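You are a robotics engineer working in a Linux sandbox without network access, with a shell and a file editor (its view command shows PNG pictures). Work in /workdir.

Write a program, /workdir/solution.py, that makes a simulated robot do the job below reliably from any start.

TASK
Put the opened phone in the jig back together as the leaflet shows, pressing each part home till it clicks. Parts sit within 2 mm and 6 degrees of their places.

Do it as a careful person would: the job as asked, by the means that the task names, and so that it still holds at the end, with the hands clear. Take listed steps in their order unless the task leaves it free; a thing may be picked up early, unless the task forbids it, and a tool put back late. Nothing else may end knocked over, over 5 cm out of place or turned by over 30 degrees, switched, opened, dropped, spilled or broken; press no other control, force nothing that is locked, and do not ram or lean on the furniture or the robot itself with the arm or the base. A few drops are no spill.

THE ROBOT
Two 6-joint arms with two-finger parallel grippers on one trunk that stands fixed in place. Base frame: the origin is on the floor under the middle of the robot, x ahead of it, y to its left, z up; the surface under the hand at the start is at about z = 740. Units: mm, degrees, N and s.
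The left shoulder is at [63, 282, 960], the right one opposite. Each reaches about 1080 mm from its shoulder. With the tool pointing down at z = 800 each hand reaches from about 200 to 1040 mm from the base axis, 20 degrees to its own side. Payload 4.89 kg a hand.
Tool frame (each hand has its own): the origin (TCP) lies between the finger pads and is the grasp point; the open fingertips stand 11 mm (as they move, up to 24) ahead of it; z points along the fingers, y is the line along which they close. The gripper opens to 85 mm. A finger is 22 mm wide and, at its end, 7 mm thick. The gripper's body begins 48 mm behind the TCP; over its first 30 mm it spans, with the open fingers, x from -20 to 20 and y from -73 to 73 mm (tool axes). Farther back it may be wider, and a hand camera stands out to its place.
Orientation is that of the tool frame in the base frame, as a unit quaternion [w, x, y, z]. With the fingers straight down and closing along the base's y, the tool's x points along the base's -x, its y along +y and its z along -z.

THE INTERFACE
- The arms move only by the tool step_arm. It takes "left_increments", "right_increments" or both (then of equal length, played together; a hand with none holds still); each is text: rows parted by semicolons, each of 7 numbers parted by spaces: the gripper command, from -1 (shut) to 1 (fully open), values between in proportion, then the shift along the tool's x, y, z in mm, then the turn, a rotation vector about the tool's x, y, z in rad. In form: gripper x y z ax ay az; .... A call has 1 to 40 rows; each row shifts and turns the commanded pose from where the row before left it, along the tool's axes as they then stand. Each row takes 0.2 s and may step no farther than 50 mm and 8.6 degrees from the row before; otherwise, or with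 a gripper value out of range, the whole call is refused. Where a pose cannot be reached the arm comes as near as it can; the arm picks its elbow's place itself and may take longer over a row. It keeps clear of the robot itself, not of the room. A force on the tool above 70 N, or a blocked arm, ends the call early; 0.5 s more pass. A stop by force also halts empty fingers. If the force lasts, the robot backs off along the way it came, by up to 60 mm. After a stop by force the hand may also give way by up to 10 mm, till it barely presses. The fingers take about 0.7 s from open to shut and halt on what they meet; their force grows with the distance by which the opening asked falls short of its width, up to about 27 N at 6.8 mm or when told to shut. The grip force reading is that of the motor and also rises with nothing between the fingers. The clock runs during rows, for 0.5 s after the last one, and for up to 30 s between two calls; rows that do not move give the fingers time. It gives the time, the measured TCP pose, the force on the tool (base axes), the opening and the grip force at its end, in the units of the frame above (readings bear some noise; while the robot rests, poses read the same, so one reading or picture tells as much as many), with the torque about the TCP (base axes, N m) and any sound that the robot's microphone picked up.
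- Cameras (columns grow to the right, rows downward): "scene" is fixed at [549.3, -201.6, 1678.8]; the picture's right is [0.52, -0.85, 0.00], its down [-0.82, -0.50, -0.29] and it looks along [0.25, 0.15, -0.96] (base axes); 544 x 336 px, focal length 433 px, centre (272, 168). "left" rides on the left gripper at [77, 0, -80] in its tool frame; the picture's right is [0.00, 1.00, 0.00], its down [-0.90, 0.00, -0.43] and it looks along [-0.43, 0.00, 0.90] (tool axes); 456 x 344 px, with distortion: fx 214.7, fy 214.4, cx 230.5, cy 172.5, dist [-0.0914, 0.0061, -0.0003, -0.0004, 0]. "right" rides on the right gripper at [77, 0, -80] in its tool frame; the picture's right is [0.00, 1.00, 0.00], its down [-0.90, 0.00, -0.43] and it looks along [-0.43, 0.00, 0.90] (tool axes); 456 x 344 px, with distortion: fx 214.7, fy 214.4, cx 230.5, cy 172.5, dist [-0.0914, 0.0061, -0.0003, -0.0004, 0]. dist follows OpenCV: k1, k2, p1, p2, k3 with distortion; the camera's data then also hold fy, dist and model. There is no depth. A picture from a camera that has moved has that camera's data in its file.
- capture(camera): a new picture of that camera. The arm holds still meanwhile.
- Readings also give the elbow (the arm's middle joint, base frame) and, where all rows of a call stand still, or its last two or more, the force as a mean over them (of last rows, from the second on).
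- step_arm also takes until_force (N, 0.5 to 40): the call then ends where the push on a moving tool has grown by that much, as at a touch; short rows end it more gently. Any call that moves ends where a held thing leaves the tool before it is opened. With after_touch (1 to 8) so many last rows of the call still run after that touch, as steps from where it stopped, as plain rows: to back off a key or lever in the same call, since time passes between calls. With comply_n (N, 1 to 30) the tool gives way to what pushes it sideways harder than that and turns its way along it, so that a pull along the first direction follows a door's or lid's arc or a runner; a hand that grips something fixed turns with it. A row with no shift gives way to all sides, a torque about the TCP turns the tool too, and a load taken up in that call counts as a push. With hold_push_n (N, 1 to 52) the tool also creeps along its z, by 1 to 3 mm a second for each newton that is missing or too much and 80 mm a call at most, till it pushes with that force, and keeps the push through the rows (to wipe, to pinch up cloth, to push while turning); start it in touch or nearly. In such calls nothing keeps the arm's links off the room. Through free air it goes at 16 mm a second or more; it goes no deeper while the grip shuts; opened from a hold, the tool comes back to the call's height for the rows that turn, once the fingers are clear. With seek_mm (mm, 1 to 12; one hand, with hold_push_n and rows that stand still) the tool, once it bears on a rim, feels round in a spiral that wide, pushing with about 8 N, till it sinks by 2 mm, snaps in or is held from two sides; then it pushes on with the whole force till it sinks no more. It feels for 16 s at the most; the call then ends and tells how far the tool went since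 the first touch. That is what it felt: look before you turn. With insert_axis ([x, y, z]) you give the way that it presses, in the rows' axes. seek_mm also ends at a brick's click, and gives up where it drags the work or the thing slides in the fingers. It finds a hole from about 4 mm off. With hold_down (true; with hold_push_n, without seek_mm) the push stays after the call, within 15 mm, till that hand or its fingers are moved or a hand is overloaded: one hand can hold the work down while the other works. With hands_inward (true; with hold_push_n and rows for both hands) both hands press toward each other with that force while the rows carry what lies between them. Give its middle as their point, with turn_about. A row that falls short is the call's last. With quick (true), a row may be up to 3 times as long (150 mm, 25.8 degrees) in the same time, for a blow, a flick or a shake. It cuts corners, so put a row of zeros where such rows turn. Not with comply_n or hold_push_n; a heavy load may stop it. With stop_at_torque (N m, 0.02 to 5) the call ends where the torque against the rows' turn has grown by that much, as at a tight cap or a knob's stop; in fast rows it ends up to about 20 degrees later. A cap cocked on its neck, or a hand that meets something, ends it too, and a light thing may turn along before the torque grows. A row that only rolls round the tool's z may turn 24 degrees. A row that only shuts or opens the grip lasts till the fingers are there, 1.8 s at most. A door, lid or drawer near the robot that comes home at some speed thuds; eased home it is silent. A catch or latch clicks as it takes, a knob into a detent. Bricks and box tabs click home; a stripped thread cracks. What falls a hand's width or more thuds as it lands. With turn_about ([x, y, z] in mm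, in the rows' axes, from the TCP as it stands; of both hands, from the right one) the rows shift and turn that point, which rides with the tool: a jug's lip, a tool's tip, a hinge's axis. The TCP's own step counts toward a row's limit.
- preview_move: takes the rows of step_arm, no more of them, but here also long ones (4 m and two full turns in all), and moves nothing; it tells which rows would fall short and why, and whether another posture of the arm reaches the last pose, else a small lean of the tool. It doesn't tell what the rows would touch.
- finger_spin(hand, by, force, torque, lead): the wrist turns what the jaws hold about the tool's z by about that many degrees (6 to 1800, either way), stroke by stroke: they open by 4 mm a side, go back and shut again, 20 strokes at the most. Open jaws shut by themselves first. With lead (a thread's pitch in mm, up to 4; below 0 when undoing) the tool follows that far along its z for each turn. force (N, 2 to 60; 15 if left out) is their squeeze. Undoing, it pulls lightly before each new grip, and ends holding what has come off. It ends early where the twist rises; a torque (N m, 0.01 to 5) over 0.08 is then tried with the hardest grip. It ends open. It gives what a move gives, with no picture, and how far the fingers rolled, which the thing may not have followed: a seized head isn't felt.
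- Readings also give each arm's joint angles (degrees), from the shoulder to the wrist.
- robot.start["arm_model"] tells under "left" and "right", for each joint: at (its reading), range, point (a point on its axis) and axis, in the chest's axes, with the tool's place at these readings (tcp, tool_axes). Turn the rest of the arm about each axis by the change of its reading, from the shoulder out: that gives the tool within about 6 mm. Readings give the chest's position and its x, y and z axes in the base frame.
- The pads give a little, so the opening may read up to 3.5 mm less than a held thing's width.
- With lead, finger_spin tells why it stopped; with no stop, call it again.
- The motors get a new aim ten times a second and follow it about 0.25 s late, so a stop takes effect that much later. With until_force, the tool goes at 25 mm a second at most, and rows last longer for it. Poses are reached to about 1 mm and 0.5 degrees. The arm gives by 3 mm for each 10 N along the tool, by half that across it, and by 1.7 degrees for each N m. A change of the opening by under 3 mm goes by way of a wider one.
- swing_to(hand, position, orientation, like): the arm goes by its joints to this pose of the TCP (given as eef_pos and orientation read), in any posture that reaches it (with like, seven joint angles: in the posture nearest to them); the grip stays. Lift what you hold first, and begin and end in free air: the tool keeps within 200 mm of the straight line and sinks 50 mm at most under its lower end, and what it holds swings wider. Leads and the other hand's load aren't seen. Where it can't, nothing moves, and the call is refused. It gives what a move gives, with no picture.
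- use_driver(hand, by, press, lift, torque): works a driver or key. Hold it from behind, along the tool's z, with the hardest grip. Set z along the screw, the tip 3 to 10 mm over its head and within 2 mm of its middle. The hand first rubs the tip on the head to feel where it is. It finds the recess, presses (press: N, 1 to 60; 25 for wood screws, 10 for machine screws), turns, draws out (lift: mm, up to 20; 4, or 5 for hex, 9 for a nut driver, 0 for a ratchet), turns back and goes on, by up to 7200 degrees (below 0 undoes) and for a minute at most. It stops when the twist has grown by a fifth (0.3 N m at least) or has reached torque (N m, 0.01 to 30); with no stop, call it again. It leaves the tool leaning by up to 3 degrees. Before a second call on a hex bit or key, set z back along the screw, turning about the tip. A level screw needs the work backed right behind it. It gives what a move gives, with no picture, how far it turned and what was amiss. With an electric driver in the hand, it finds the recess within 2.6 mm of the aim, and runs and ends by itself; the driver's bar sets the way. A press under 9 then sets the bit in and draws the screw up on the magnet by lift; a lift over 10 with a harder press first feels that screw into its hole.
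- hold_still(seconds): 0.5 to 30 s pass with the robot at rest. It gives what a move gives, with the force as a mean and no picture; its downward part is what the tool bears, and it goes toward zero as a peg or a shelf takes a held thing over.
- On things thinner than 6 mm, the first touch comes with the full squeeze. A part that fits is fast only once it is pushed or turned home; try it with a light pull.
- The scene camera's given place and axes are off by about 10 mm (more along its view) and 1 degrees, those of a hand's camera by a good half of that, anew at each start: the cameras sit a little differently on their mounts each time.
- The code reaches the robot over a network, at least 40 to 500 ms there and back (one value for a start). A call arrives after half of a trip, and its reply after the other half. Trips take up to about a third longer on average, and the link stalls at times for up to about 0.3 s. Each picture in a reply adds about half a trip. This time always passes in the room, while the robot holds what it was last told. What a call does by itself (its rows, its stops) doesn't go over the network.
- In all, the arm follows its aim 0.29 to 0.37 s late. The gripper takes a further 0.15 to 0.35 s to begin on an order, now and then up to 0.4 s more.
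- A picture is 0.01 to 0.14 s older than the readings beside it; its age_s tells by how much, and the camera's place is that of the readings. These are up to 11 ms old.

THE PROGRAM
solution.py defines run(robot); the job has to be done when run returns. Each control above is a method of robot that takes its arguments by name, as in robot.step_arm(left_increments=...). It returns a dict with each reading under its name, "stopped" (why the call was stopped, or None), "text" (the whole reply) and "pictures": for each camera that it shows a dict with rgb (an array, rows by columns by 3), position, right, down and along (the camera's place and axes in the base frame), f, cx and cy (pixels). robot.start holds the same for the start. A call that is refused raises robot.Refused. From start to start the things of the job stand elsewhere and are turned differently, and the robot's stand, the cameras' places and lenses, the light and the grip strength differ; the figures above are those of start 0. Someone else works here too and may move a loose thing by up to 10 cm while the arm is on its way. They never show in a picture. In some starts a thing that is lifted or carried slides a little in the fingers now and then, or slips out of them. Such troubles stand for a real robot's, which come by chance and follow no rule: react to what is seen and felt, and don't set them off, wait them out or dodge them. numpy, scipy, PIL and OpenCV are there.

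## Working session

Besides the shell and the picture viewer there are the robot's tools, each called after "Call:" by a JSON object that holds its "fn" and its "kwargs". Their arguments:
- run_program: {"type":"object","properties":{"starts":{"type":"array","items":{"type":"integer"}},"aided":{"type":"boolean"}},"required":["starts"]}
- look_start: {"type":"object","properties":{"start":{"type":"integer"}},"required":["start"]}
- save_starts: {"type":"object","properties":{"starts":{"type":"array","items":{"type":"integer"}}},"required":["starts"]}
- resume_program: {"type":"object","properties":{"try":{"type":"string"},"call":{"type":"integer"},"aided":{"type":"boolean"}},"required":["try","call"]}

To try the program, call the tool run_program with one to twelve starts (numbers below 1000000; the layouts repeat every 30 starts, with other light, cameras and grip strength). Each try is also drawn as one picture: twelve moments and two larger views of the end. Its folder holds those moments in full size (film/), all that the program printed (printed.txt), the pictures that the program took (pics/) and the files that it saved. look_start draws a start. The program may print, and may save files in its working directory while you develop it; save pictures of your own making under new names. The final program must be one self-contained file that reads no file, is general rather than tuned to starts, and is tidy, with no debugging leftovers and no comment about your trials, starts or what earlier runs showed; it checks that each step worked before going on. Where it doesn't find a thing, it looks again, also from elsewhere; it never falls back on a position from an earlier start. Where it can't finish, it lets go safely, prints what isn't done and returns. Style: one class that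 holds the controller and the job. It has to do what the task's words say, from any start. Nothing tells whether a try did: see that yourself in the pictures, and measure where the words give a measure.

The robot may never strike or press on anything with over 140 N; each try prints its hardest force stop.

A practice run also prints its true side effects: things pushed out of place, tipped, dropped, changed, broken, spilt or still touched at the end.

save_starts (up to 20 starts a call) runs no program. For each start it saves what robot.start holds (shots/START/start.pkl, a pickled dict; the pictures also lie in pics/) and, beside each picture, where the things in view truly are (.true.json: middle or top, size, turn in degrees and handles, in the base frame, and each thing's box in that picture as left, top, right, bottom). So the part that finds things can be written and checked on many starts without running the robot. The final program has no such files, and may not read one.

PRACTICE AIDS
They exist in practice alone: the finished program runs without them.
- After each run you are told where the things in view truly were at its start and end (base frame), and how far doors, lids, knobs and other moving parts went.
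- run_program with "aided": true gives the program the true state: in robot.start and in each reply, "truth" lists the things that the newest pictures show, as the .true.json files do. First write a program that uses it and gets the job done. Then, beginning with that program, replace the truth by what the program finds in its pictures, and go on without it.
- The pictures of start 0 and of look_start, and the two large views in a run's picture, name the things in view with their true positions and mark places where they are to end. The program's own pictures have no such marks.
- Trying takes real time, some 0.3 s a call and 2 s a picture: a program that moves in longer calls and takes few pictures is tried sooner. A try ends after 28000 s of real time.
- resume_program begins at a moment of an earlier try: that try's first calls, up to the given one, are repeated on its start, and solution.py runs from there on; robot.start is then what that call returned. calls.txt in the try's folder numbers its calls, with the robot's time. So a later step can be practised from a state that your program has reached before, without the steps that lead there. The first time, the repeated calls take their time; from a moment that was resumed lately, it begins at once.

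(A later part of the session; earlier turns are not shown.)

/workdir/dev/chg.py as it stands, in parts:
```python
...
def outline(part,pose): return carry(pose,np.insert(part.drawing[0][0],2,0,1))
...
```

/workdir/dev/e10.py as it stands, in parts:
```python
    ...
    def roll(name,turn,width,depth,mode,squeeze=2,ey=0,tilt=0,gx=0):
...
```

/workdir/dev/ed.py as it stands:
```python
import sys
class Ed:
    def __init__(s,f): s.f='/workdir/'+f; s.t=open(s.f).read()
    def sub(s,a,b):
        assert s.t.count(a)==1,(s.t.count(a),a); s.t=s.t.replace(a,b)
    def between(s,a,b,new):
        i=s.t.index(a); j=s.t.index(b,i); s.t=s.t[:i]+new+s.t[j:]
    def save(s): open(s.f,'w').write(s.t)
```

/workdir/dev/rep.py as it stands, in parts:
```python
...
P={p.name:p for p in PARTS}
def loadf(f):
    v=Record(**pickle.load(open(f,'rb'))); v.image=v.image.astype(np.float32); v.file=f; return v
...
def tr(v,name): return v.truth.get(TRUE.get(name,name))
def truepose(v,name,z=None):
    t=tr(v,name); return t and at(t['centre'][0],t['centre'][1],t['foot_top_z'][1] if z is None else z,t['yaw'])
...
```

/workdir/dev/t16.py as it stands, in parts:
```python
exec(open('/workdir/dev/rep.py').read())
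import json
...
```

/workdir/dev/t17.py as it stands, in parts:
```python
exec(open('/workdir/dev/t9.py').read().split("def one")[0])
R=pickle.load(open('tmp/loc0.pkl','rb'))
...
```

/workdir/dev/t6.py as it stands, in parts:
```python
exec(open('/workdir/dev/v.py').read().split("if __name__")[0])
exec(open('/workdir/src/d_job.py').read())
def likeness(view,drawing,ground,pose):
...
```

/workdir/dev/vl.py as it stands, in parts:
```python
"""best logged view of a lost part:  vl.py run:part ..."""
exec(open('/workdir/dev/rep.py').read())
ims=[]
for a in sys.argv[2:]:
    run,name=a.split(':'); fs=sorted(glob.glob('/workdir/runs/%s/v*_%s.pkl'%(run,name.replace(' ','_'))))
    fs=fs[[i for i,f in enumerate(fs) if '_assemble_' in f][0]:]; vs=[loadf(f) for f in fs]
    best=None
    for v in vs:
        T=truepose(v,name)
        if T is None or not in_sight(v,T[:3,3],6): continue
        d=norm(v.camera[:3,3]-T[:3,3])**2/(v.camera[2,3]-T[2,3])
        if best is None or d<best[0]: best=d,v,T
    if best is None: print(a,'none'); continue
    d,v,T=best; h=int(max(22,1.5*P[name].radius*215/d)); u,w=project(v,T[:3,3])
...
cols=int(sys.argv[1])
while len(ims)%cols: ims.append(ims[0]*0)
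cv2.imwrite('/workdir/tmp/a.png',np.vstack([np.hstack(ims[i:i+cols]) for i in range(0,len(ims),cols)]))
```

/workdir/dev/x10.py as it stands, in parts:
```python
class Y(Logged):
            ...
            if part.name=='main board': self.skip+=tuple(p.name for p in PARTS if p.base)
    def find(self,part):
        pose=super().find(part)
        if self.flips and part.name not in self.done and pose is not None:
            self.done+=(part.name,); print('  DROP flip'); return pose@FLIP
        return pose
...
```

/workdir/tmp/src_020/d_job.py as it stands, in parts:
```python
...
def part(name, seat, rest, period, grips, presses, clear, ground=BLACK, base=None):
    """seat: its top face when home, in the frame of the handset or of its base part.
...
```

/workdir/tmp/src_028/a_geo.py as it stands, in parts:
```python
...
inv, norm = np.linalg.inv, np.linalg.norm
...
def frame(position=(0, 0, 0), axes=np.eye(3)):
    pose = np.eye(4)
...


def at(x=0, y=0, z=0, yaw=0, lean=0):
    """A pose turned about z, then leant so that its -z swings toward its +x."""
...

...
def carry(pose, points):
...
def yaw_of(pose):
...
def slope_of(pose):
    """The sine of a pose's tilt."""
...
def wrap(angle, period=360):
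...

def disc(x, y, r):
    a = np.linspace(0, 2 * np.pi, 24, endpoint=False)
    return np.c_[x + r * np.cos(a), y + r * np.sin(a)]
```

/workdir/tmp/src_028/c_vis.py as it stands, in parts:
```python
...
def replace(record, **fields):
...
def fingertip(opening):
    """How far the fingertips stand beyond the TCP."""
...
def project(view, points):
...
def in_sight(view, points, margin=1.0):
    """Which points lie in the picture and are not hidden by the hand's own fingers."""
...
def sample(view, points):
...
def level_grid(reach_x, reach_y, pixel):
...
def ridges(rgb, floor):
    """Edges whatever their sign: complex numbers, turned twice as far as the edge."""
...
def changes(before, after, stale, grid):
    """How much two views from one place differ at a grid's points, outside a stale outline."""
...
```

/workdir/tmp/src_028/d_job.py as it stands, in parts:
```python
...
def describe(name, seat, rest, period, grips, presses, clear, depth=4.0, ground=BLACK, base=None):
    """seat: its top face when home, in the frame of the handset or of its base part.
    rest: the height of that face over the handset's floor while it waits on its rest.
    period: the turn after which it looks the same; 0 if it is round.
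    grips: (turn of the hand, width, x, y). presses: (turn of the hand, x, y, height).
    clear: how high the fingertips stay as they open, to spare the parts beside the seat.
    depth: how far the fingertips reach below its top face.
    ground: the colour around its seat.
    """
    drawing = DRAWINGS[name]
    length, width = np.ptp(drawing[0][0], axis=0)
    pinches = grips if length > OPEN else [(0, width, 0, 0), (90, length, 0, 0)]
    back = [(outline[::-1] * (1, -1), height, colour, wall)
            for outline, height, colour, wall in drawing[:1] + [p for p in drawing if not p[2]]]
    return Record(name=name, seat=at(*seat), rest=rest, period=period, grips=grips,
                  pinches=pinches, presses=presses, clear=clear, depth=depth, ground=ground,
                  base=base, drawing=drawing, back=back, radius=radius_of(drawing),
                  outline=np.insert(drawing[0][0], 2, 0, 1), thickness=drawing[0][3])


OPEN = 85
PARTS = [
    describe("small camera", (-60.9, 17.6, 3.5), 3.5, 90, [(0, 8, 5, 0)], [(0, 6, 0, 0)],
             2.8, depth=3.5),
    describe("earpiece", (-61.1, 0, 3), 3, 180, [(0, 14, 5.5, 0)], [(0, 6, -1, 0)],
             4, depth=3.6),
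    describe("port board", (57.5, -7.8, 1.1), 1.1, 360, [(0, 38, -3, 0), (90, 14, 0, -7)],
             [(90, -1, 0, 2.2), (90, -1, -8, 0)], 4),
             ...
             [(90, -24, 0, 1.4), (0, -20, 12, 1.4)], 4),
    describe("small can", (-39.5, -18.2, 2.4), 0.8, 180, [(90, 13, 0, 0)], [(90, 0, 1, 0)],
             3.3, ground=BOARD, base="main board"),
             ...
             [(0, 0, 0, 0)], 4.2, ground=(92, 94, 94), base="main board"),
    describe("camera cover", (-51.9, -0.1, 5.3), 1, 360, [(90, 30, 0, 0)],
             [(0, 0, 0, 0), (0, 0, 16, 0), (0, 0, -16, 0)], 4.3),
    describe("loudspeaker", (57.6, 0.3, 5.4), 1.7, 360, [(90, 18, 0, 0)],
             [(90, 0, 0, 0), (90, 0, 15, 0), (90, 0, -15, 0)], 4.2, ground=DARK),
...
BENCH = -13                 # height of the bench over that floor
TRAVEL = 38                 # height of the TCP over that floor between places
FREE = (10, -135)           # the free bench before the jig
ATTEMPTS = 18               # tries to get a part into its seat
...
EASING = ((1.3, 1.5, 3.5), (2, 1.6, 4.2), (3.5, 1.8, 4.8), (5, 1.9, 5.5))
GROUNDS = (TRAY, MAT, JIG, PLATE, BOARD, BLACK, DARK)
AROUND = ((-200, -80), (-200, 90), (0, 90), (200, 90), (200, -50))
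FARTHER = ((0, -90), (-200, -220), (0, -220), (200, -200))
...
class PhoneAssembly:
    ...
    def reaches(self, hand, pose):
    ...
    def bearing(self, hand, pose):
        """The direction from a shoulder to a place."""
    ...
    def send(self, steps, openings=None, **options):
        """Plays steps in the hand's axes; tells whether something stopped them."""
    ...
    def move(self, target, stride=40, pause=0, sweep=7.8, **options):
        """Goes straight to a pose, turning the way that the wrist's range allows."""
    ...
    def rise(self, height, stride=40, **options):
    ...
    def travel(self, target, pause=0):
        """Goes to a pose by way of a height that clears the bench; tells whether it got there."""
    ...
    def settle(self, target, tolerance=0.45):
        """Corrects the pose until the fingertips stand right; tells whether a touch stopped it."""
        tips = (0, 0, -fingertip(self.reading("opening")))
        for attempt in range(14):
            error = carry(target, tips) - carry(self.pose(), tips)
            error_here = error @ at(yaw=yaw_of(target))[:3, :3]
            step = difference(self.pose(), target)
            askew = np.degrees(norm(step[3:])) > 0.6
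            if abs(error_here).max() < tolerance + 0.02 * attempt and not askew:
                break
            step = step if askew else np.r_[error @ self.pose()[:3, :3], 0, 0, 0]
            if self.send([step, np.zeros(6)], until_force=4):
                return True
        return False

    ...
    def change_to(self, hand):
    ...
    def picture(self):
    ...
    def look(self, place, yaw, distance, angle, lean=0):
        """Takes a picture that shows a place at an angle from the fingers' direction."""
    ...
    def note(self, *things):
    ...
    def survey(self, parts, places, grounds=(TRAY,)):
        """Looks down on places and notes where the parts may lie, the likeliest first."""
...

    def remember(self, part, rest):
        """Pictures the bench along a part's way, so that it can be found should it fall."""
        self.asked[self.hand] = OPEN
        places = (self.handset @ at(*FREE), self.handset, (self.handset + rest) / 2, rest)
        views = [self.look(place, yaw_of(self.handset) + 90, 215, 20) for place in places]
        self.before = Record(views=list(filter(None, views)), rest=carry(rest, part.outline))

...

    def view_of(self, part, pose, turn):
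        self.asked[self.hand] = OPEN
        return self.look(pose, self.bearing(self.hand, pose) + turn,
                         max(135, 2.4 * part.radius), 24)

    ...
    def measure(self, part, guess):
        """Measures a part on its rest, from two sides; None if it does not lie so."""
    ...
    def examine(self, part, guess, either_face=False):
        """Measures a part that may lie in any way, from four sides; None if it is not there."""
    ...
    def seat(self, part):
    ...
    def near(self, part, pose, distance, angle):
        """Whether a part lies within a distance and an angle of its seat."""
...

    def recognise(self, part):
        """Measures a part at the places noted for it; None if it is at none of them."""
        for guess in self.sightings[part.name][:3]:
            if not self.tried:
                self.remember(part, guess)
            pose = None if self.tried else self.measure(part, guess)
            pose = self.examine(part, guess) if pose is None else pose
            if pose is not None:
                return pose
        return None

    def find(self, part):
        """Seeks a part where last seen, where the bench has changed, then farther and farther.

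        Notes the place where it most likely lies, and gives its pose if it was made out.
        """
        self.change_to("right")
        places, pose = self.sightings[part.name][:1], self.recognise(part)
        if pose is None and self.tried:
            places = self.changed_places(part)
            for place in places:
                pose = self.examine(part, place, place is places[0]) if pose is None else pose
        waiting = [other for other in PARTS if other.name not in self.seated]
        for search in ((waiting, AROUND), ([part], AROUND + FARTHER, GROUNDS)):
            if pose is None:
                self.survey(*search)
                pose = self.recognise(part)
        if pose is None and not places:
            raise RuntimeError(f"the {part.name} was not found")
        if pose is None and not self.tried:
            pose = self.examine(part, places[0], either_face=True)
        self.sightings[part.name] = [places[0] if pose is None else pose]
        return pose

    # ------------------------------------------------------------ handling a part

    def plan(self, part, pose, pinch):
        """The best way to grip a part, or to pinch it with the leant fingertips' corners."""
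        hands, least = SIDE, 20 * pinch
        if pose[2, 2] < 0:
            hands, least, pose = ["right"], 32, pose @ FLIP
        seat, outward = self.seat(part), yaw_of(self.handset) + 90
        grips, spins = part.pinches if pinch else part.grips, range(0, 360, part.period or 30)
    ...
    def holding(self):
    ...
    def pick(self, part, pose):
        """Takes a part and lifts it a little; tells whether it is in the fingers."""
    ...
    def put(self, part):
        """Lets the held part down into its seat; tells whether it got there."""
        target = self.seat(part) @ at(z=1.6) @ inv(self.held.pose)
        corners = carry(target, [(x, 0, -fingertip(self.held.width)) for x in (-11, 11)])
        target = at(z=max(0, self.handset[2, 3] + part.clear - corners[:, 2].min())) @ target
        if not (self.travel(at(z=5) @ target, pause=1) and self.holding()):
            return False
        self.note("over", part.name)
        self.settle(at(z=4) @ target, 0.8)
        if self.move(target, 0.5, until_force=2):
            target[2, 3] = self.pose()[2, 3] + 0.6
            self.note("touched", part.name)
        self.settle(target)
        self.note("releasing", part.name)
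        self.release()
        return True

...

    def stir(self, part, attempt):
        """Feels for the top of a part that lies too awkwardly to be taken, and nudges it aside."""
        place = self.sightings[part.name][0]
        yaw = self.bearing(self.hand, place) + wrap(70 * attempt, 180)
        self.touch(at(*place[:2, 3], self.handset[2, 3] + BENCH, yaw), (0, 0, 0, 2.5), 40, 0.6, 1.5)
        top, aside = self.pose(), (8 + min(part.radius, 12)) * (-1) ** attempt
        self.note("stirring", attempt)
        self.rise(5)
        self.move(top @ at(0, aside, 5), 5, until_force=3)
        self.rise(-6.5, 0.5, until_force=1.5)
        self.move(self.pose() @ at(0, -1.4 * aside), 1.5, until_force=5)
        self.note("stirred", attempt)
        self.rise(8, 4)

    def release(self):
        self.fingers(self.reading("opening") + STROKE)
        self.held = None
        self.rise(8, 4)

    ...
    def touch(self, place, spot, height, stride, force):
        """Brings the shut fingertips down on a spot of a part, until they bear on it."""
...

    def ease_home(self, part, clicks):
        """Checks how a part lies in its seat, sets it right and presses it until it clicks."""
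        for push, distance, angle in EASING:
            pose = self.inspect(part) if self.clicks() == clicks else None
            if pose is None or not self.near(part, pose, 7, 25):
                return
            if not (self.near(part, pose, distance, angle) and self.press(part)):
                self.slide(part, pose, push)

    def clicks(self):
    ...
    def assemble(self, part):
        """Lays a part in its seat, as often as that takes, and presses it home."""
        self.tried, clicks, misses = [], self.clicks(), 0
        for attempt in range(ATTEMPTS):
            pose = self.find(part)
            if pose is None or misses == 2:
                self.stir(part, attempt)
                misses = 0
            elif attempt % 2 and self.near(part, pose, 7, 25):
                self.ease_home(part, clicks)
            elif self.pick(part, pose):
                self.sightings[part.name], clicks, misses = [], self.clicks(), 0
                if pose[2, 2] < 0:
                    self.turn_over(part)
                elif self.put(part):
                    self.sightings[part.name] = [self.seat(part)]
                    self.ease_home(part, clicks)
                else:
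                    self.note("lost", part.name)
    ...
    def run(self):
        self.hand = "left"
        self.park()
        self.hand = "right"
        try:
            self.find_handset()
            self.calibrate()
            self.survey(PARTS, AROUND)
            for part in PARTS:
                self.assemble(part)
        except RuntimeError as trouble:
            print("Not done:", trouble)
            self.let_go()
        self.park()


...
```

```bash
cd /workdir && cat > tmp/e.py <<'EOF'
import sys; sys.path.insert(0,'/workdir/dev')
from ed import Ed
e=Ed('src/d_job.py')
# settle: never a longer step than a row allows
e.sub('''            if self.send([step, np.zeros(6)], until_force=4):
                return True
''','''            count = int(max(norm(step[:3]) / 10, norm(step[3:]) / 0.1)) + 1
            if self.send([step / count] * count + [np.zeros(6)], until_force=4):
                return True
''')
e.between('    def remember(self','    def view_of(self','''    def way_round(self, part, start):
        """A place to pass with a part, so that it is not carried over those that still wait."""
        others = [(self.sightings[other.name][0][:2, 3], other.radius + part.radius + 5)
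                  for other in PARTS if self.sightings.get(other.name)
                  and other.name not in (part.name, *self.seated)]
        ends = start[:2, 3], self.seat(part)[:2, 3]

        def cost(point):
            path = np.vstack([np.linspace(end, point[:2], 30) for end in ends])
            legs = [norm(point[:2] - end) for end in ends]
            return sum(legs) + 0.02 * max(legs) + 8 * sum(
                max(0, room - norm(path - place, axis=1).min()) for place, room in others)

        points = carry(self.handset @ at(y=-50), level_grid(220, 170, 15)).reshape(-1, 3)
        return at(*min(points, key=cost))

    def remember(self, part):
        """Pictures the bench along a part's way, so that it can be found should it fall."""
        self.change_to("right")
        self.asked[self.hand] = OPEN
        rest = (self.sightings[part.name] or [self.handset @ at(*FREE)])[0]
        places = (self.handset @ at(*FREE), self.handset, self.way_round(part, rest), rest)
        views = [self.look(place, yaw_of(self.handset) + 90, 215, 20) for place in places]
        self.before = Record(views=list(filter(None, views)), rest=rest)

    def changed_places(self, part):
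        """The places where the bench has changed most since the part lay on its rest."""
        self.asked[self.hand] = OPEN
        stale = carry(self.before.rest, part.outline)
        grids = np.array([carry(self.handset @ at(z=z), level_grid(360, 300, 1.5))
                          for z in (-10, -3, 4)])
        scores = np.zeros(grids.shape[:3])
        for view in self.before.views:
            self.travel(view.hand, pause=2)
            now = self.picture()
            scores += [cv2.GaussianBlur(changes(view, now, stale, grid), (0, 0), part.radius / 3)
                       for grid in grids]
        places = []
        while len(places) < 3 and scores.max() > 0.8:
            spot = np.unravel_index(scores.argmax(), scores.shape)
            places.append(at(*grids[spot]))
            self.note("changed", part.name, scores[spot], places[-1])
            scores[norm(grids - grids[spot], axis=-1) < 1.5 * part.radius + 8] = 0
        return places

    def free_ways(self, part, place):
        """Frames at a place whose y points to where the bench is plain, the plainest first."""
        place = at(*place[:2, 3], self.handset[2, 3] + BENCH)
        grid = carry(place @ at(z=8), level_grid(*[2 * part.radius + 50] * 2, 1))
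        seen = [in_sight(view, grid, 6) for view in self.before.views]
        clutter = sum(abs(ridges(sample(view, grid), 0.03)) * mask
                      for view, mask in zip(self.before.views, seen))
        clutter = (clutter + 0.01) / (sum(seen) + 0.05)
        ways = [place @ at(yaw=yaw) for yaw in range(0, 360, 30)]
        return sorted(ways, key=lambda way: np.average(clutter, weights=np.exp(-(norm(
            grid - carry(way, (0, 18 + part.radius / 2, 8)), axis=-1) / (12 + part.radius / 2)) ** 2)))

''')
e.between('    def recognise(self','    # ------------------------------------------------------------ handling a part','''    def recognise(self, part):
        """Measures a part at the places noted for it; None if it is at none of them."""
        for guess in self.sightings[part.name][:3]:
            pose = None if self.tried else self.measure(part, guess)
            pose = self.examine(part, guess, guess[2, 2] < 0) if pose is None else pose
            if pose is not None:
                return pose
        return None

    def find(self, part, widely):
        """Seeks a part where last seen, where the bench has changed, then farther and farther.

        Notes the place where it most likely lies, and gives its pose if it was made out.
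        """
        self.change_to("right")
        places, pose = self.sightings[part.name][:1], self.recognise(part)
        if pose is None:
            places = self.changed_places(part) + (places or [self.before.rest])
            for place in places:
                pose = self.examine(part, place, place is places[0]) if pose is None else pose
        waiting = [other for other in PARTS if other.name not in self.seated]
        for search in ((waiting, AROUND), ([part], AROUND + FARTHER, GROUNDS)):
            if pose is None and widely:
                self.survey(*search)
                pose = self.recognise(part)
        self.sightings[part.name] = [places[0] if pose is None else pose]
        return pose

''')
e.sub('''        if not (self.travel(at(z=5) @ target, pause=1) and self.holding()):
            return False
''','''        passing = frame(self.way_round(part, self.pose())[:3, 3] + (0, 0, TRAVEL), self.pose()[:3, :3])
        if self.reaches(self.hand, passing) and not (self.travel(passing) and self.holding()):
            return False
        if not (self.travel(at(z=5) @ target, pause=1) and self.holding()):
            return False
''')
e.between('    def stir(self','    def release(self','''    def stir(self, part, pose, count):
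        """Draws a part that cannot be taken as it lies toward free room, under a fingertip.

        The widest part finds no room to lie flat, and is drawn up onto what it leans on.
        One that was not made out may stand on edge: every other time it is toppled instead.
        """
        ways = self.free_ways(part, self.sightings[part.name][0])
        way, edge = ways[count % 4], 0
        if pose is not None:
            if part.radius > 60 and slope_of(pose) > 0.15:
                way = min(ways, key=lambda way: way[:3, 1] @ pose[:3, 2] * pose[2, 2])
            edge = max(carry(inv(way) @ pose, part.outline)[:, 1].max() - 3, 6)
        turn = 180 * (abs(wrap(yaw_of(way) - self.bearing(self.hand, way))) > 90)
        self.touch(way, (turn, 0, edge, 2.5), 40, 0.6, 1.5)
        self.note("stirring", count)
        top, ahead, push = self.pose(), way[:3, 1] * (15 + part.radius / 5), {"hold_push_n": 3}
        if pose is None and count % 2 == 0:
            self.rise(5)
            self.move(at(*-ahead[:2], 5) @ top, 5, until_force=3)
            self.rise(-6.5, 0.5, until_force=1.5)
            ahead, push = 1.4 * ahead, {"until_force": 5}
        self.move(at(*ahead) @ self.pose(), 1, **push)
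        self.note("stirred", count)
        self.rise(8, 4)

''')
e.sub('''    def ease_home(self, part, clicks):''','''    def ease_home(self, part, clicks, steps):''')
e.sub('for push, distance, angle in EASING:','for push, distance, angle in EASING[:steps]:')
e.between('        self.tried, clicks, misses = [], self.clicks(), 0','            elif self.pick(part, pose):','''        self.tried, clicks, misses, stirs = [], self.clicks(), 0, 0
        self.remember(part)
        for attempt in range(ATTEMPTS):
            pose = self.find(part, attempt % 3 == 0)
            if pose is None or misses == 2:
                self.stir(part, pose, stirs)
                misses, stirs = 0, stirs + 1
            elif attempt % 2 and self.near(part, pose, 7, 25):
                self.ease_home(part, clicks, 2 + attempt // 4)
''')
e.sub('''                    self.ease_home(part, clicks)
''','''                    self.ease_home(part, clicks, 2 + attempt // 4)
''')
e.sub('except RuntimeError as trouble:','except (RuntimeError, self.robot.Refused) as trouble:')
e.save()
EOF
python3 tmp/e.py && sed -i 's/def find(self,part):/def find(self,part,w):/; s/super().find(part)/super().find(part,w)/' dev/x10.py && cat > tmp/t.py <<'EOF'
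exec(open('/workdir/dev/rep.py').read())
import time
# way_round and free_ways on logged data
class J(PhoneAssembly):
    def __init__(s): pass
ims=[]
for run,name in (('028_start14','port board'),('028_start4','port board'),('028_start12','port board'),('028_start10','small can'),('028_start7','port board'),('028_start15','camera cover'),('028_start8','loudspeaker'),('028_start13','battery')):
    fs=sorted(glob.glob('/workdir/runs/%s/v*_%s.pkl'%(run,name.replace(' ','_'))))
    i=[i for i,f in enumerate(fs) if '_assemble_' in f][0]
    B=[loadf(f) for f in [f for f in fs[:i] if '_remember_' in f][-4:]]
    v=next(v for v in (loadf(f) for f in fs[i+1:] if 'examine' in f) if tr(v,name))
    j=J(); j.handset=v.handset; j.before=Record(views=B); T=truepose(v,name); t=time.time()
    W=j.free_ways(P[name],T); print(time.time()-t)
    im=np.ascontiguousarray(v.image[...,::-1].clip(0,255).astype(np.uint8)); c=project(v,T[:3,3])
    for k,w in enumerate(W[:4]): cv2.line(im,tuple(map(int,c)),tuple(map(int,project(v,T[:3,3]+w[:3,1]*(40-7*k)))),(0,0,255) if k==0 else (0,255,255),1)
    ims.append(cv2.getRectSubPix(im,(300,300),(float(c[0]),float(c[1]))))
cv2.imwrite('/workdir/tmp/a.png',np.vstack([np.hstack(ims[:4]),np.hstack(ims[4:])]))
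EOF
python3 tmp/t.py
```

```text
Traceback (most recent call last):
  File "/workdir/tmp/t.py", line 11, in <module>
    v=next(v for v in (loadf(f) for f in fs[i+1:] if 'examine' in f) if tr(v,name))
StopIteration
```

View /workdir/tmp/a.png

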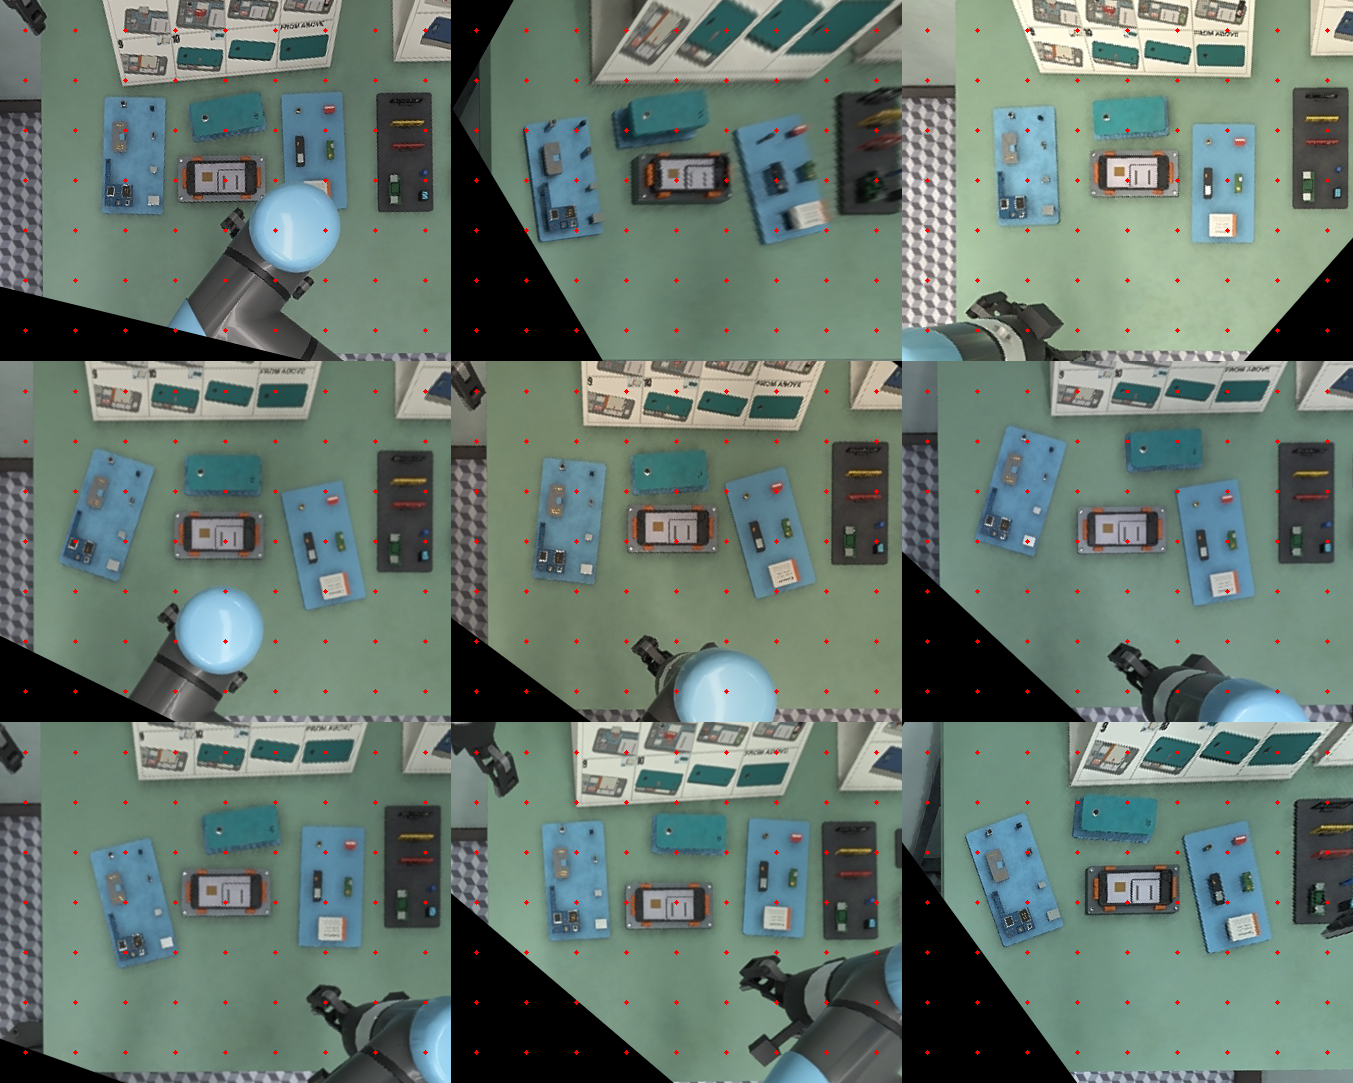

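```bash
cd /workdir && cat >> dev/rep.py <<'EOF'
def files(run,name): return sorted(glob.glob('/workdir/runs/%s/v*_%s.pkl'%(run,name.replace(' ','_'))),key=lambda f:int(f.split('/')[-1][1:].split('_')[0]))
EOF
sed -i "s#fs=sorted(glob.glob('/workdir/runs/%s/v\*_%s.pkl'%(run,name.replace(' ','_'))))#fs=files(run,name)#" dev/vl.py tmp/t.py
sed -i "s#for f in fs\[i+1:\] if 'examine' in f) if tr(v,name))#for f in fs[i+1:] if 'examine' in f) if tr(v,name) and norm(project(v,truepose(v,name)[:3,3])-(230,172))<80)#; s#,('028_start10','small can')#,('028_start10','port board')#" tmp/t.py; python3 tmp/t.py
```

```text
Traceback (most recent call last):
  File "/workdir/tmp/t.py", line 11, in <module>
    v=next(v for v in (loadf(f) for f in fs[i+1:] if 'examine' in f) if tr(v,name) and norm(project(v,truepose(v,name)[:3,3])-(230,172))<80)
StopIteration
```

```bash
cd /workdir && ls runs/028_start14 | grep port_board | head -20; ls runs/028_start14 | wc -l; du -sh runs; df -h /workdir | tail -1
```

```text
v035_remember_port_board.pkl
v036_remember_port_board.pkl
v037_remember_port_board.pkl
v038_remember_port_board.pkl
v039_view_of_port_board.pkl
v040_view_of_port_board.pkl
v041_pick_port_board.pkl
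v042_assemble_port_board.pkl
v043_changed_places_port_board.pkl
v044_changed_places_port_board.pkl
v045_changed_places_port_board.pkl
v046_changed_places_port_board.pkl
v047_view_of_port_board.pkl
v048_view_of_port_board.pkl
v049_view_of_port_board.pkl
v050_view_of_port_board.pkl
v051_pick_port_board.pkl
v052_assemble_port_board.pkl
v053_view_of_port_board.pkl
v054_view_of_port_board.pkl
469
11G	runs
/dev/vda        252G   12G   70G  15% /
```

```bash
cd /workdir && sed -i "s#if 'examine' in f#if 'view_of' in f#" tmp/t.py; python3 tmp/t.py
```

```text
0.10079455375671387
0.09049057960510254
0.09224271774291992
0.09007692337036133
0.09532713890075684
0.16079282760620117
0.1574079990386963
0.1622142791748047
```

View /workdir/tmp/a.png

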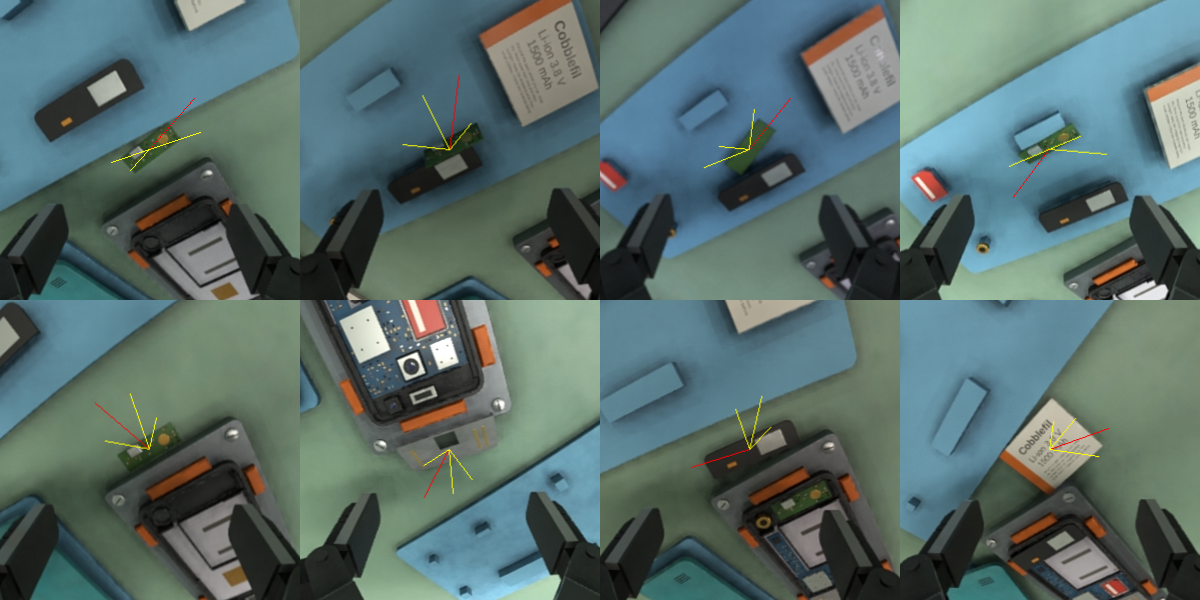

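```bash
cd /workdir && cat > tmp/e.py <<'EOF'
import sys; sys.path.insert(0,'/workdir/dev')
from ed import Ed
e=Ed('src/d_job.py')
e.between('    def free_ways(self','    def view_of(self','''    def free_ways(self, part, pose):
        """Frames under a part whose y points to where the bench is plain, the plainest first."""
        place, reach = at(*pose[:2, 3], self.handset[2, 3] + BENCH), int(part.radius) + 40
        grid = carry(place @ at(z=8), level_grid(reach, reach, 1))
        seen = [in_sight(view, grid, 6) for view in self.before.views]
        clutter = sum(abs(ridges(sample(view, grid), 0.02)) * mask
                      for view, mask in zip(self.before.views, seen))
        clutter = cv2.GaussianBlur((clutter + 0.01) / (sum(seen) + 0.05), (0, 0), 4)
        rim = np.linspace(part.outline, np.roll(part.outline, 1, 0), 4).reshape(-1, 3)

        def cost(way):
            swept = carry(inv(place) @ pose, rim) + np.arange(6, 31, 4)[:, None, None] * way[:3, 1]
            x, y, _ = np.round(swept + reach).astype(int).T
            return clutter[y, x].sum()

        return sorted((place @ at(yaw=yaw) for yaw in range(0, 360, 30)), key=cost)

''')
e.save()
EOF
python3 tmp/e.py; python3 tmp/t.py
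```

```text
0.04128599166870117
0.04299306869506836
0.039423227310180664
0.03595447540283203
0.03867840766906738
0.05266213417053223
0.0502629280090332
0.054473161697387695
```

View /workdir/tmp/a.png

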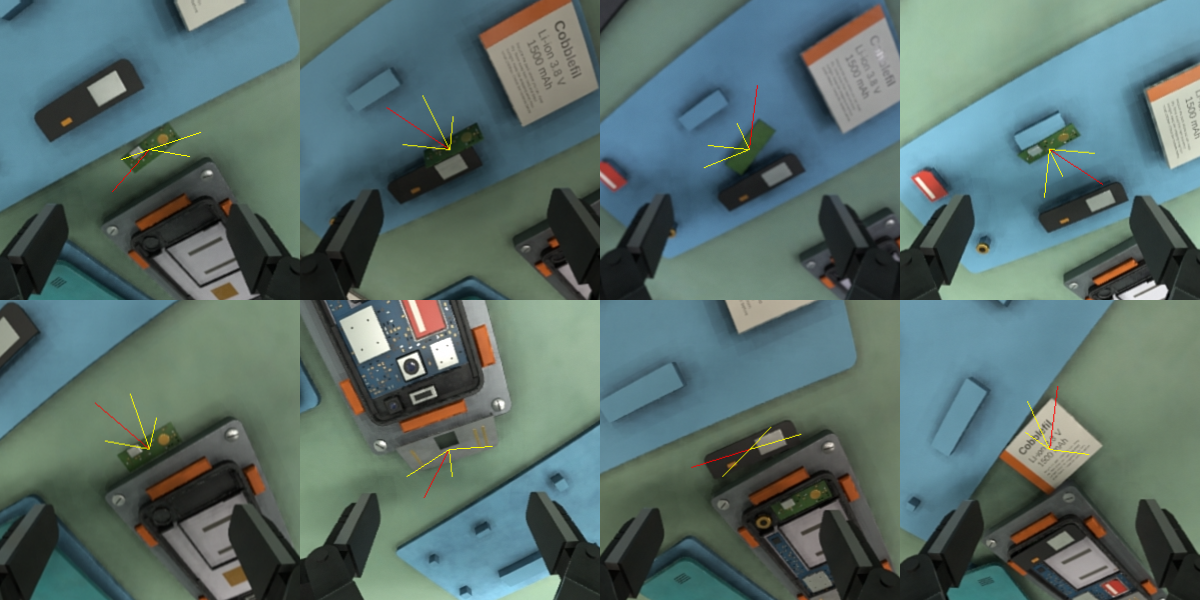

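```bash
cd /workdir && cat > tmp/e.py <<'EOF'
import sys; sys.path.insert(0,'/workdir/dev')
from ed import Ed
e=Ed('src/d_job.py')
e.between('        rim = np.linspace(part.outline','        return sorted((place @','''        rim = np.linspace(part.outline, np.roll(part.outline, 1, 0), 5).reshape(-1, 3)
        rim = carry(inv(place) @ pose, rim)

        def cost(way):
            swept = rim[rim @ way[:3, 1] > 0] + np.arange(7, 28, 4)[:, None, None] * way[:3, 1]
            x, y, _ = np.round(swept + reach).astype(int).T
            return clutter[y, x].max(1).mean()

''')
e.save()
EOF
python3 tmp/e.py; python3 tmp/t.py >/dev/null
```

```text
(no output)
```

View /workdir/tmp/a.png

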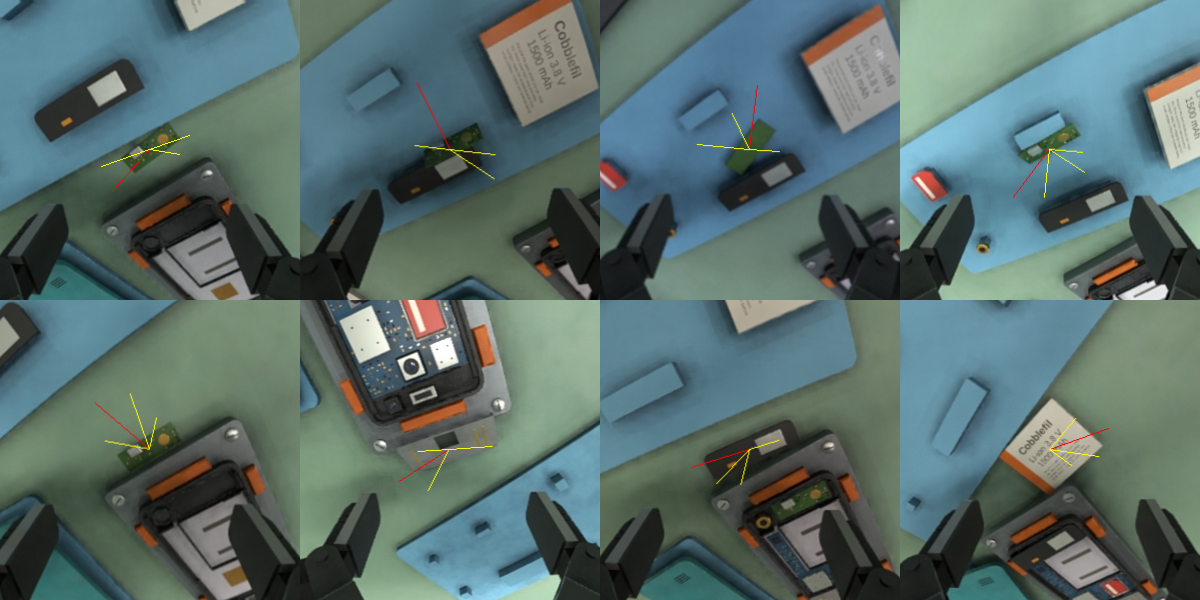

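```bash
cd /workdir && cat > tmp/e.py <<'EOF'
import sys; sys.path.insert(0,'/workdir/dev')
from ed import Ed
e=Ed('src/a_geo.py')
e.sub('''def disc(x, y, r):''','''def rim_of(outline):
    """Points in space at even steps round an outline."""
    closed = np.insert(np.vstack([outline, outline[:1]]), 2, 0, 1)
    run = np.r_[0, np.cumsum(norm(np.diff(closed, axis=0), axis=1))]
    return np.transpose([np.interp(np.arange(0, run[-1], 1.5), run, axis) for axis in closed.T])


def disc(x, y, r):''')
e.save()
e=Ed('src/d_job.py')
e.sub('outline=np.insert(drawing[0][0], 2, 0, 1)','rim=rim_of(drawing[0][0])')
e.sub('''        rim = np.linspace(part.outline, np.roll(part.outline, 1, 0), 5).reshape(-1, 3)
        rim = carry(inv(place) @ pose, rim)
''','''        rim = carry(inv(place) @ pose, part.rim)
''')
e.sub('''            edge = max(carry(inv(way) @ pose, part.outline)[:, 1].max() - 3, 6)
''','''            x, y, _ = carry(inv(way) @ pose, part.rim).T
            edge = max(y[abs(x) < 6].max() - 3, 6)
''')
e.sub('ways[count % 4]','ways[count % 3]')
e.t=e.t.replace('part.outline','part.rim')
e.save()
EOF
python3 tmp/e.py; python3 tmp/t.py >/dev/null; cat > dev/cfg.py <<'EOF'
ATTEMPTS=10
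SEED=0; FLIPS=False; SKIP=('small camera','earpiece','coin motor','small can','large can','large camera','sim card'); DROPS=('port board','back cover')
EOF
sh dev/build.sh dev/hooks.py dev/x10.py dev/cfg.py; python3 -m pyflakes solution.py 2>/dev/null | head
```

```text
(no output)
```

Call:
{"fn": "run_program", "kwargs": {"starts": [4,6,8,9,12,13,14,15,16,18], "aided": true}}

```text
start 4: the program ran to its end; ended at 567 s after 349 calls; force stops 0; side effects: none; picture: runs/029_start4/film.png
truly, at the start (base frame, mm): earpiece middle [650.0, 111.0, 755.0], turned -60.0 degrees; green port board middle [942.0, -193.0, 755.0], turned -53.0 degrees; blue main board middle [533.0, 119.0, 754.0], turned 30.0 degrees; large shield can middle [540.0, 42.0, 753.0], turned -60.0 degrees; small shield can middle [592.0, 75.0, 753.0], turned -60.0 degrees; large camera middle [672.0, 196.0, 755.0], turned -60.0 degrees; sim card middle [1009.0, -145.0, 753.0], turned -53.0 degrees; grey camera cover middle [612.0, 168.0, 752.0], turned -60.0 degrees; black loudspeaker middle [906.0, -145.0, 753.0], turned -53.0 degrees; orange-tipped battery middle [857.0, -218.0, 756.0], turned 127.0 degrees; teal back cover middle [830.0, 51.0, 758.0], turned -41.0 degrees; blue parts rest middle [597.0, 126.0, 746.0], turned -60.0 degrees; open handset middle [742.0, -50.0, 754.0], turned -45.0 degrees; blue parts rest middle [830.0, 51.0, 749.0], turned -41.0 degrees
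truly, at the end (base frame, mm): earpiece middle [650.0, 111.0, 755.0], turned -60.0 degrees; green port board middle [777.0, -95.0, 755.0], turned -45.0 degrees; blue main board middle [738.0, -45.0, 754.0], turned -45.0 degrees; large shield can middle [540.0, 42.0, 753.0], turned -60.0 degrees; small shield can middle [592.0, 75.0, 753.0], turned -60.0 degrees; large camera middle [672.0, 196.0, 755.0], turned -60.0 degrees; sim card middle [1009.0, -145.0, 753.0], turned -53.0 degrees; grey camera cover middle [706.0, -12.0, 757.0], turned -45.0 degrees; black loudspeaker middle [783.0, -90.0, 757.0], turned -46.0 degrees; orange-tipped battery middle [751.0, -69.0, 756.0], turned -45.0 degrees; teal back cover middle [742.0, -49.0, 758.0], turned -45.0 degrees





















































































































































































































































































































































































































































































































































































































































































































































































































































































































































































































































































































































































































































































































































































































































































































































































































































































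










































































































































































































































































































































































































































































































































































































































































































































































































































































































end

start 6: the program ran to its end; ended at 573 s after 365 calls; force stops 0; side effects: none; picture: runs/029_start6/film.png
truly, at the start (base frame, mm): earpiece middle [654.0, 117.0, 755.0], turned -43.0 degrees; green port board middle [874.0, -212.0, 755.0], turned -46.0 degrees; blue main board middle [540.0, 91.0, 754.0], turned 47.0 degrees; large shield can middle [569.0, 19.0, 753.0], turned -43.0 degrees; small shield can middle [610.0, 66.0, 753.0], turned -43.0 degrees; large camera middle [651.0, 205.0, 755.0], turned -43.0 degrees; sim card middle [934.0, -156.0, 753.0], turned -46.0 degrees; grey camera cover middle [602.0, 160.0, 752.0], turned -43.0 degrees; black loudspeaker middle [832.0, -169.0, 753.0], turned -46.0 degrees; orange-tipped battery middle [793.0, -248.0, 756.0], turned 134.0 degrees; teal back cover middle [815.0, 35.0, 758.0], turned -42.0 degrees; blue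 parts rest middle [599.0, 116.0, 746.0], turned -43.0 degrees; blue parts rest middle [815.0, 35.0, 749.0], turned -42.0 degrees; phone leaflet middle [966.0, 140.0, 873.0], turned -47.0 degrees; open handset middle [742.0, -50.0, 754.0], turned -45.0 degrees
truly, at the end (base frame, mm): earpiece middle [654.0, 117.0, 755.0], turned -43.0 degrees; green port board middle [778.0, -96.0, 755.0], turned -44.0 degrees; blue main board middle [739.0, -46.0, 754.0], turned -45.0 degrees; large shield can middle [569.0, 19.0, 753.0], turned -43.0 degrees; small shield can middle [610.0, 66.0, 753.0], turned -43.0 degrees; large camera middle [651.0, 205.0, 755.0], turned -43.0 degrees; sim card middle [934.0, -156.0, 753.0], turned -46.0 degrees; grey camera cover middle [706.0, -13.0, 757.0], turned -45.0 degrees; black loudspeaker middle [783.0, -91.0, 757.0], turned -46.0 degrees; orange-tipped battery middle [751.0, -69.0, 756.0], turned -45.0 degrees; teal back cover middle [743.0, -50.0, 758.0], turned -45.0 degrees

















































































































































































































































































































































































































































































































































































































































































































































































































































































































































































































































































































































































































































































































































































































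














































































































































































































































































































































































































































































































































































































































































































































































































































































































































































































































































































































































end

start 8: the program ran to its end; ended at 742 s after 437 calls; force stops 0; side effects: none; picture: runs/029_start8/film.png
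truly, at the start (base frame, mm): earpiece middle [623.0, 74.0, 755.0], turned -70.0 degrees; small camera middle [673.0, 96.0, 755.0], turned -70.0 degrees; green port board middle [918.0, -191.0, 755.0], turned -55.0 degrees; blue main board middle [510.0, 103.0, 754.0], turned 20.0 degrees; large shield can middle [502.0, 26.0, 753.0], turned -70.0 degrees; small shield can middle [560.0, 49.0, 753.0], turned -70.0 degrees; large camera middle [660.0, 154.0, 755.0], turned -70.0 degrees; sim card middle [986.0, -145.0, 753.0], turned -55.0 degrees; grey camera cover middle [596.0, 137.0, 752.0], turned -70.0 degrees; black loudspeaker middle [883.0, -141.0, 753.0], turned -55.0 degrees; orange-tipped battery middle [832.0, -213.0, 756.0], turned 125.0 degrees; teal back cover middle [811.0, 37.0, 758.0], turned -37.0 degrees; phone leaflet middle [907.0, 231.0, 873.0], turned -48.0 degrees; blue parts rest middle [574.0, 99.0, 746.0], turned -70.0 degrees; open handset middle [742.0, -50.0, 754.0], turned -45.0 degrees; blue parts rest middle [811.0, 37.0, 749.0], turned -37.0 degrees
truly, at the end (base frame, mm): earpiece middle [623.0, 74.0, 755.0], turned -70.0 degrees; green port board middle [778.0, -96.0, 755.0], turned -46.0 degrees; blue main board middle [739.0, -45.0, 754.0], turned -45.0 degrees; large shield can middle [502.0, 26.0, 753.0], turned -70.0 degrees; small shield can middle [560.0, 49.0, 753.0], turned -70.0 degrees; large camera middle [660.0, 154.0, 755.0], turned -70.0 degrees; sim card middle [986.0, -145.0, 753.0], turned -55.0 degrees; grey camera cover middle [706.0, -13.0, 757.0], turned -45.0 degrees; black loudspeaker middle [783.0, -90.0, 757.0], turned -45.0 degrees; orange-tipped battery middle [751.0, -69.0, 756.0], turned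 -45.0 degrees; teal back cover middle [743.0, -49.0, 758.0], turned -45.0 degrees













































































































































































































































































































































































































































































































































































































































































































































































































































































































































































































































































































































































































































































































































































































































































































































































































































































































































































































































































































































































































































































































































































































































































































































































































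


















































































































































































end

start 9: the program ran to its end; ended at 626 s after 334 calls; force stops 0; side effects: none; picture: runs/029_start9/film.png
truly, at the start (base frame, mm): earpiece middle [667.0, 116.0, 755.0], turned -63.0 degrees; green port board middle [901.0, -227.0, 755.0], turned -33.0 degrees; blue main board middle [551.0, 131.0, 754.0], turned 27.0 degrees; large shield can middle [553.0, 53.0, 753.0], turned -63.0 degrees; small shield can middle [607.0, 84.0, 753.0], turned -63.0 degrees; large camera middle [694.0, 200.0, 755.0], turned -63.0 degrees; sim card middle [947.0, -159.0, 753.0], turned -33.0 degrees; grey camera cover middle [632.0, 175.0, 752.0], turned -63.0 degrees; black loudspeaker middle [851.0, -194.0, 753.0], turned -33.0 degrees; orange-tipped battery middle [831.0, -280.0, 756.0], turned 147.0 degrees; teal back cover middle [831.0, 28.0, 758.0], turned -45.0 degrees; open handset middle [742.0, -50.0, 754.0], turned -45.0 degrees; blue parts rest middle [615.0, 135.0, 746.0], turned -63.0 degrees; blue parts rest middle [877.0, -209.0, 746.0], turned -33.0 degrees; blue parts rest middle [831.0, 28.0, 749.0], turned -45.0 degrees
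truly, at the end (base frame, mm): green port board middle [778.0, -96.0, 755.0], turned -45.0 degrees; blue main board middle [739.0, -45.0, 754.0], turned -45.0 degrees; large shield can middle [553.0, 53.0, 753.0], turned -63.0 degrees; small shield can middle [607.0, 84.0, 753.0], turned -63.0 degrees; sim card middle [947.0, -159.0, 753.0], turned -33.0 degrees; grey camera cover middle [706.0, -13.0, 757.0], turned -45.0 degrees; black loudspeaker middle [783.0, -90.0, 757.0], turned -45.0 degrees; orange-tipped battery middle [751.0, -69.0, 756.0], turned -45.0 degrees; teal back cover middle [742.0, -49.0, 758.0], turned -45.0 degrees




















































































































































































































































































































































































































































































































































































































































































































































































































































































































































































































































































































































































































































































































































































































































































































































































































































































































































































































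











































































































































































































































































































































































































































































































































































































































































































































































end

start 12: the program ran to its end; ended at 552 s after 345 calls; force stops 0; side effects: none; picture: runs/029_start12/film.png
truly, at the start (base frame, mm): earpiece middle [608.0, 86.0, 755.0], turned -25.0 degrees; green port board middle [924.0, -213.0, 755.0], turned -50.0 degrees; blue main board middle [507.0, 27.0, 754.0], turned 65.0 degrees; large shield can middle [556.0, -33.0, 753.0], turned -25.0 degrees; small shield can middle [581.0, 24.0, 753.0], turned -25.0 degrees; large camera middle [578.0, 169.0, 755.0], turned -25.0 degrees; sim card middle [988.0, -161.0, 753.0], turned -50.0 degrees; grey camera cover middle [545.0, 112.0, 752.0], turned -25.0 degrees; black loudspeaker middle [886.0, -167.0, 753.0], turned -50.0 degrees; orange-tipped battery middle [842.0, -243.0, 756.0], turned 130.0 degrees; teal back cover middle [804.0, 93.0, 758.0], turned -44.0 degrees; blue parts rest middle [804.0, 93.0, 749.0], turned -44.0 degrees; phone leaflet middle [980.0, 157.0, 873.0], turned -45.0 degrees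; open handset middle [742.0, -49.0, 754.0], turned -45.0 degrees; blue parts rest middle [556.0, 69.0, 746.0], turned -25.0 degrees
truly, at the end (base frame, mm): earpiece middle [608.0, 86.0, 755.0], turned -25.0 degrees; green port board middle [777.0, -96.0, 755.0], turned -44.0 degrees; blue main board middle [738.0, -45.0, 754.0], turned -45.0 degrees; large shield can middle [556.0, -33.0, 753.0], turned -25.0 degrees; small shield can middle [581.0, 24.0, 753.0], turned -25.0 degrees; large camera middle [578.0, 169.0, 755.0], turned -25.0 degrees; sim card middle [988.0, -161.0, 753.0], turned -50.0 degrees; grey camera cover middle [706.0, -13.0, 757.0], turned -45.0 degrees; black loudspeaker middle [783.0, -90.0, 757.0], turned -45.0 degrees; orange-tipped battery middle [751.0, -69.0, 756.0], turned -45.0 degrees; teal back cover middle [742.0, -49.0, 758.0], turned -45.0 degrees

















































































































































































































































































































































































































































































































































































































































































































































































































































































































































































































































































































































































































































































































































































































































































































































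














































































































































































































































































































































































































































































































































































































































































































































































































































































































































































































































end

start 13: the program ran to its end; ended at 627 s after 399 calls; force stops 0; side effects: none; picture: runs/029_start13/film.png
truly, at the start (base frame, mm): green port board middle [899.0, -208.0, 755.0], turned -29.0 degrees; blue main board middle [549.0, 88.0, 754.0], turned 39.0 degrees; large shield can middle [567.0, 13.0, 753.0], turned -51.0 degrees; small shield can middle [614.0, 54.0, 753.0], turned -51.0 degrees; large camera middle [675.0, 185.0, 755.0], turned -51.0 degrees; sim card middle [941.0, -138.0, 753.0], turned -29.0 degrees; grey camera cover middle [620.0, 148.0, 752.0], turned -51.0 degrees; black loudspeaker middle [847.0, -179.0, 753.0], turned -29.0 degrees; orange-tipped battery middle [832.0, -266.0, 756.0], turned 151.0 degrees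; teal back cover middle [816.0, 31.0, 758.0], turned -41.0 degrees; blue parts rest middle [611.0, 105.0, 746.0], turned -51.0 degrees; open handset middle [742.0, -50.0, 754.0], turned -45.0 degrees
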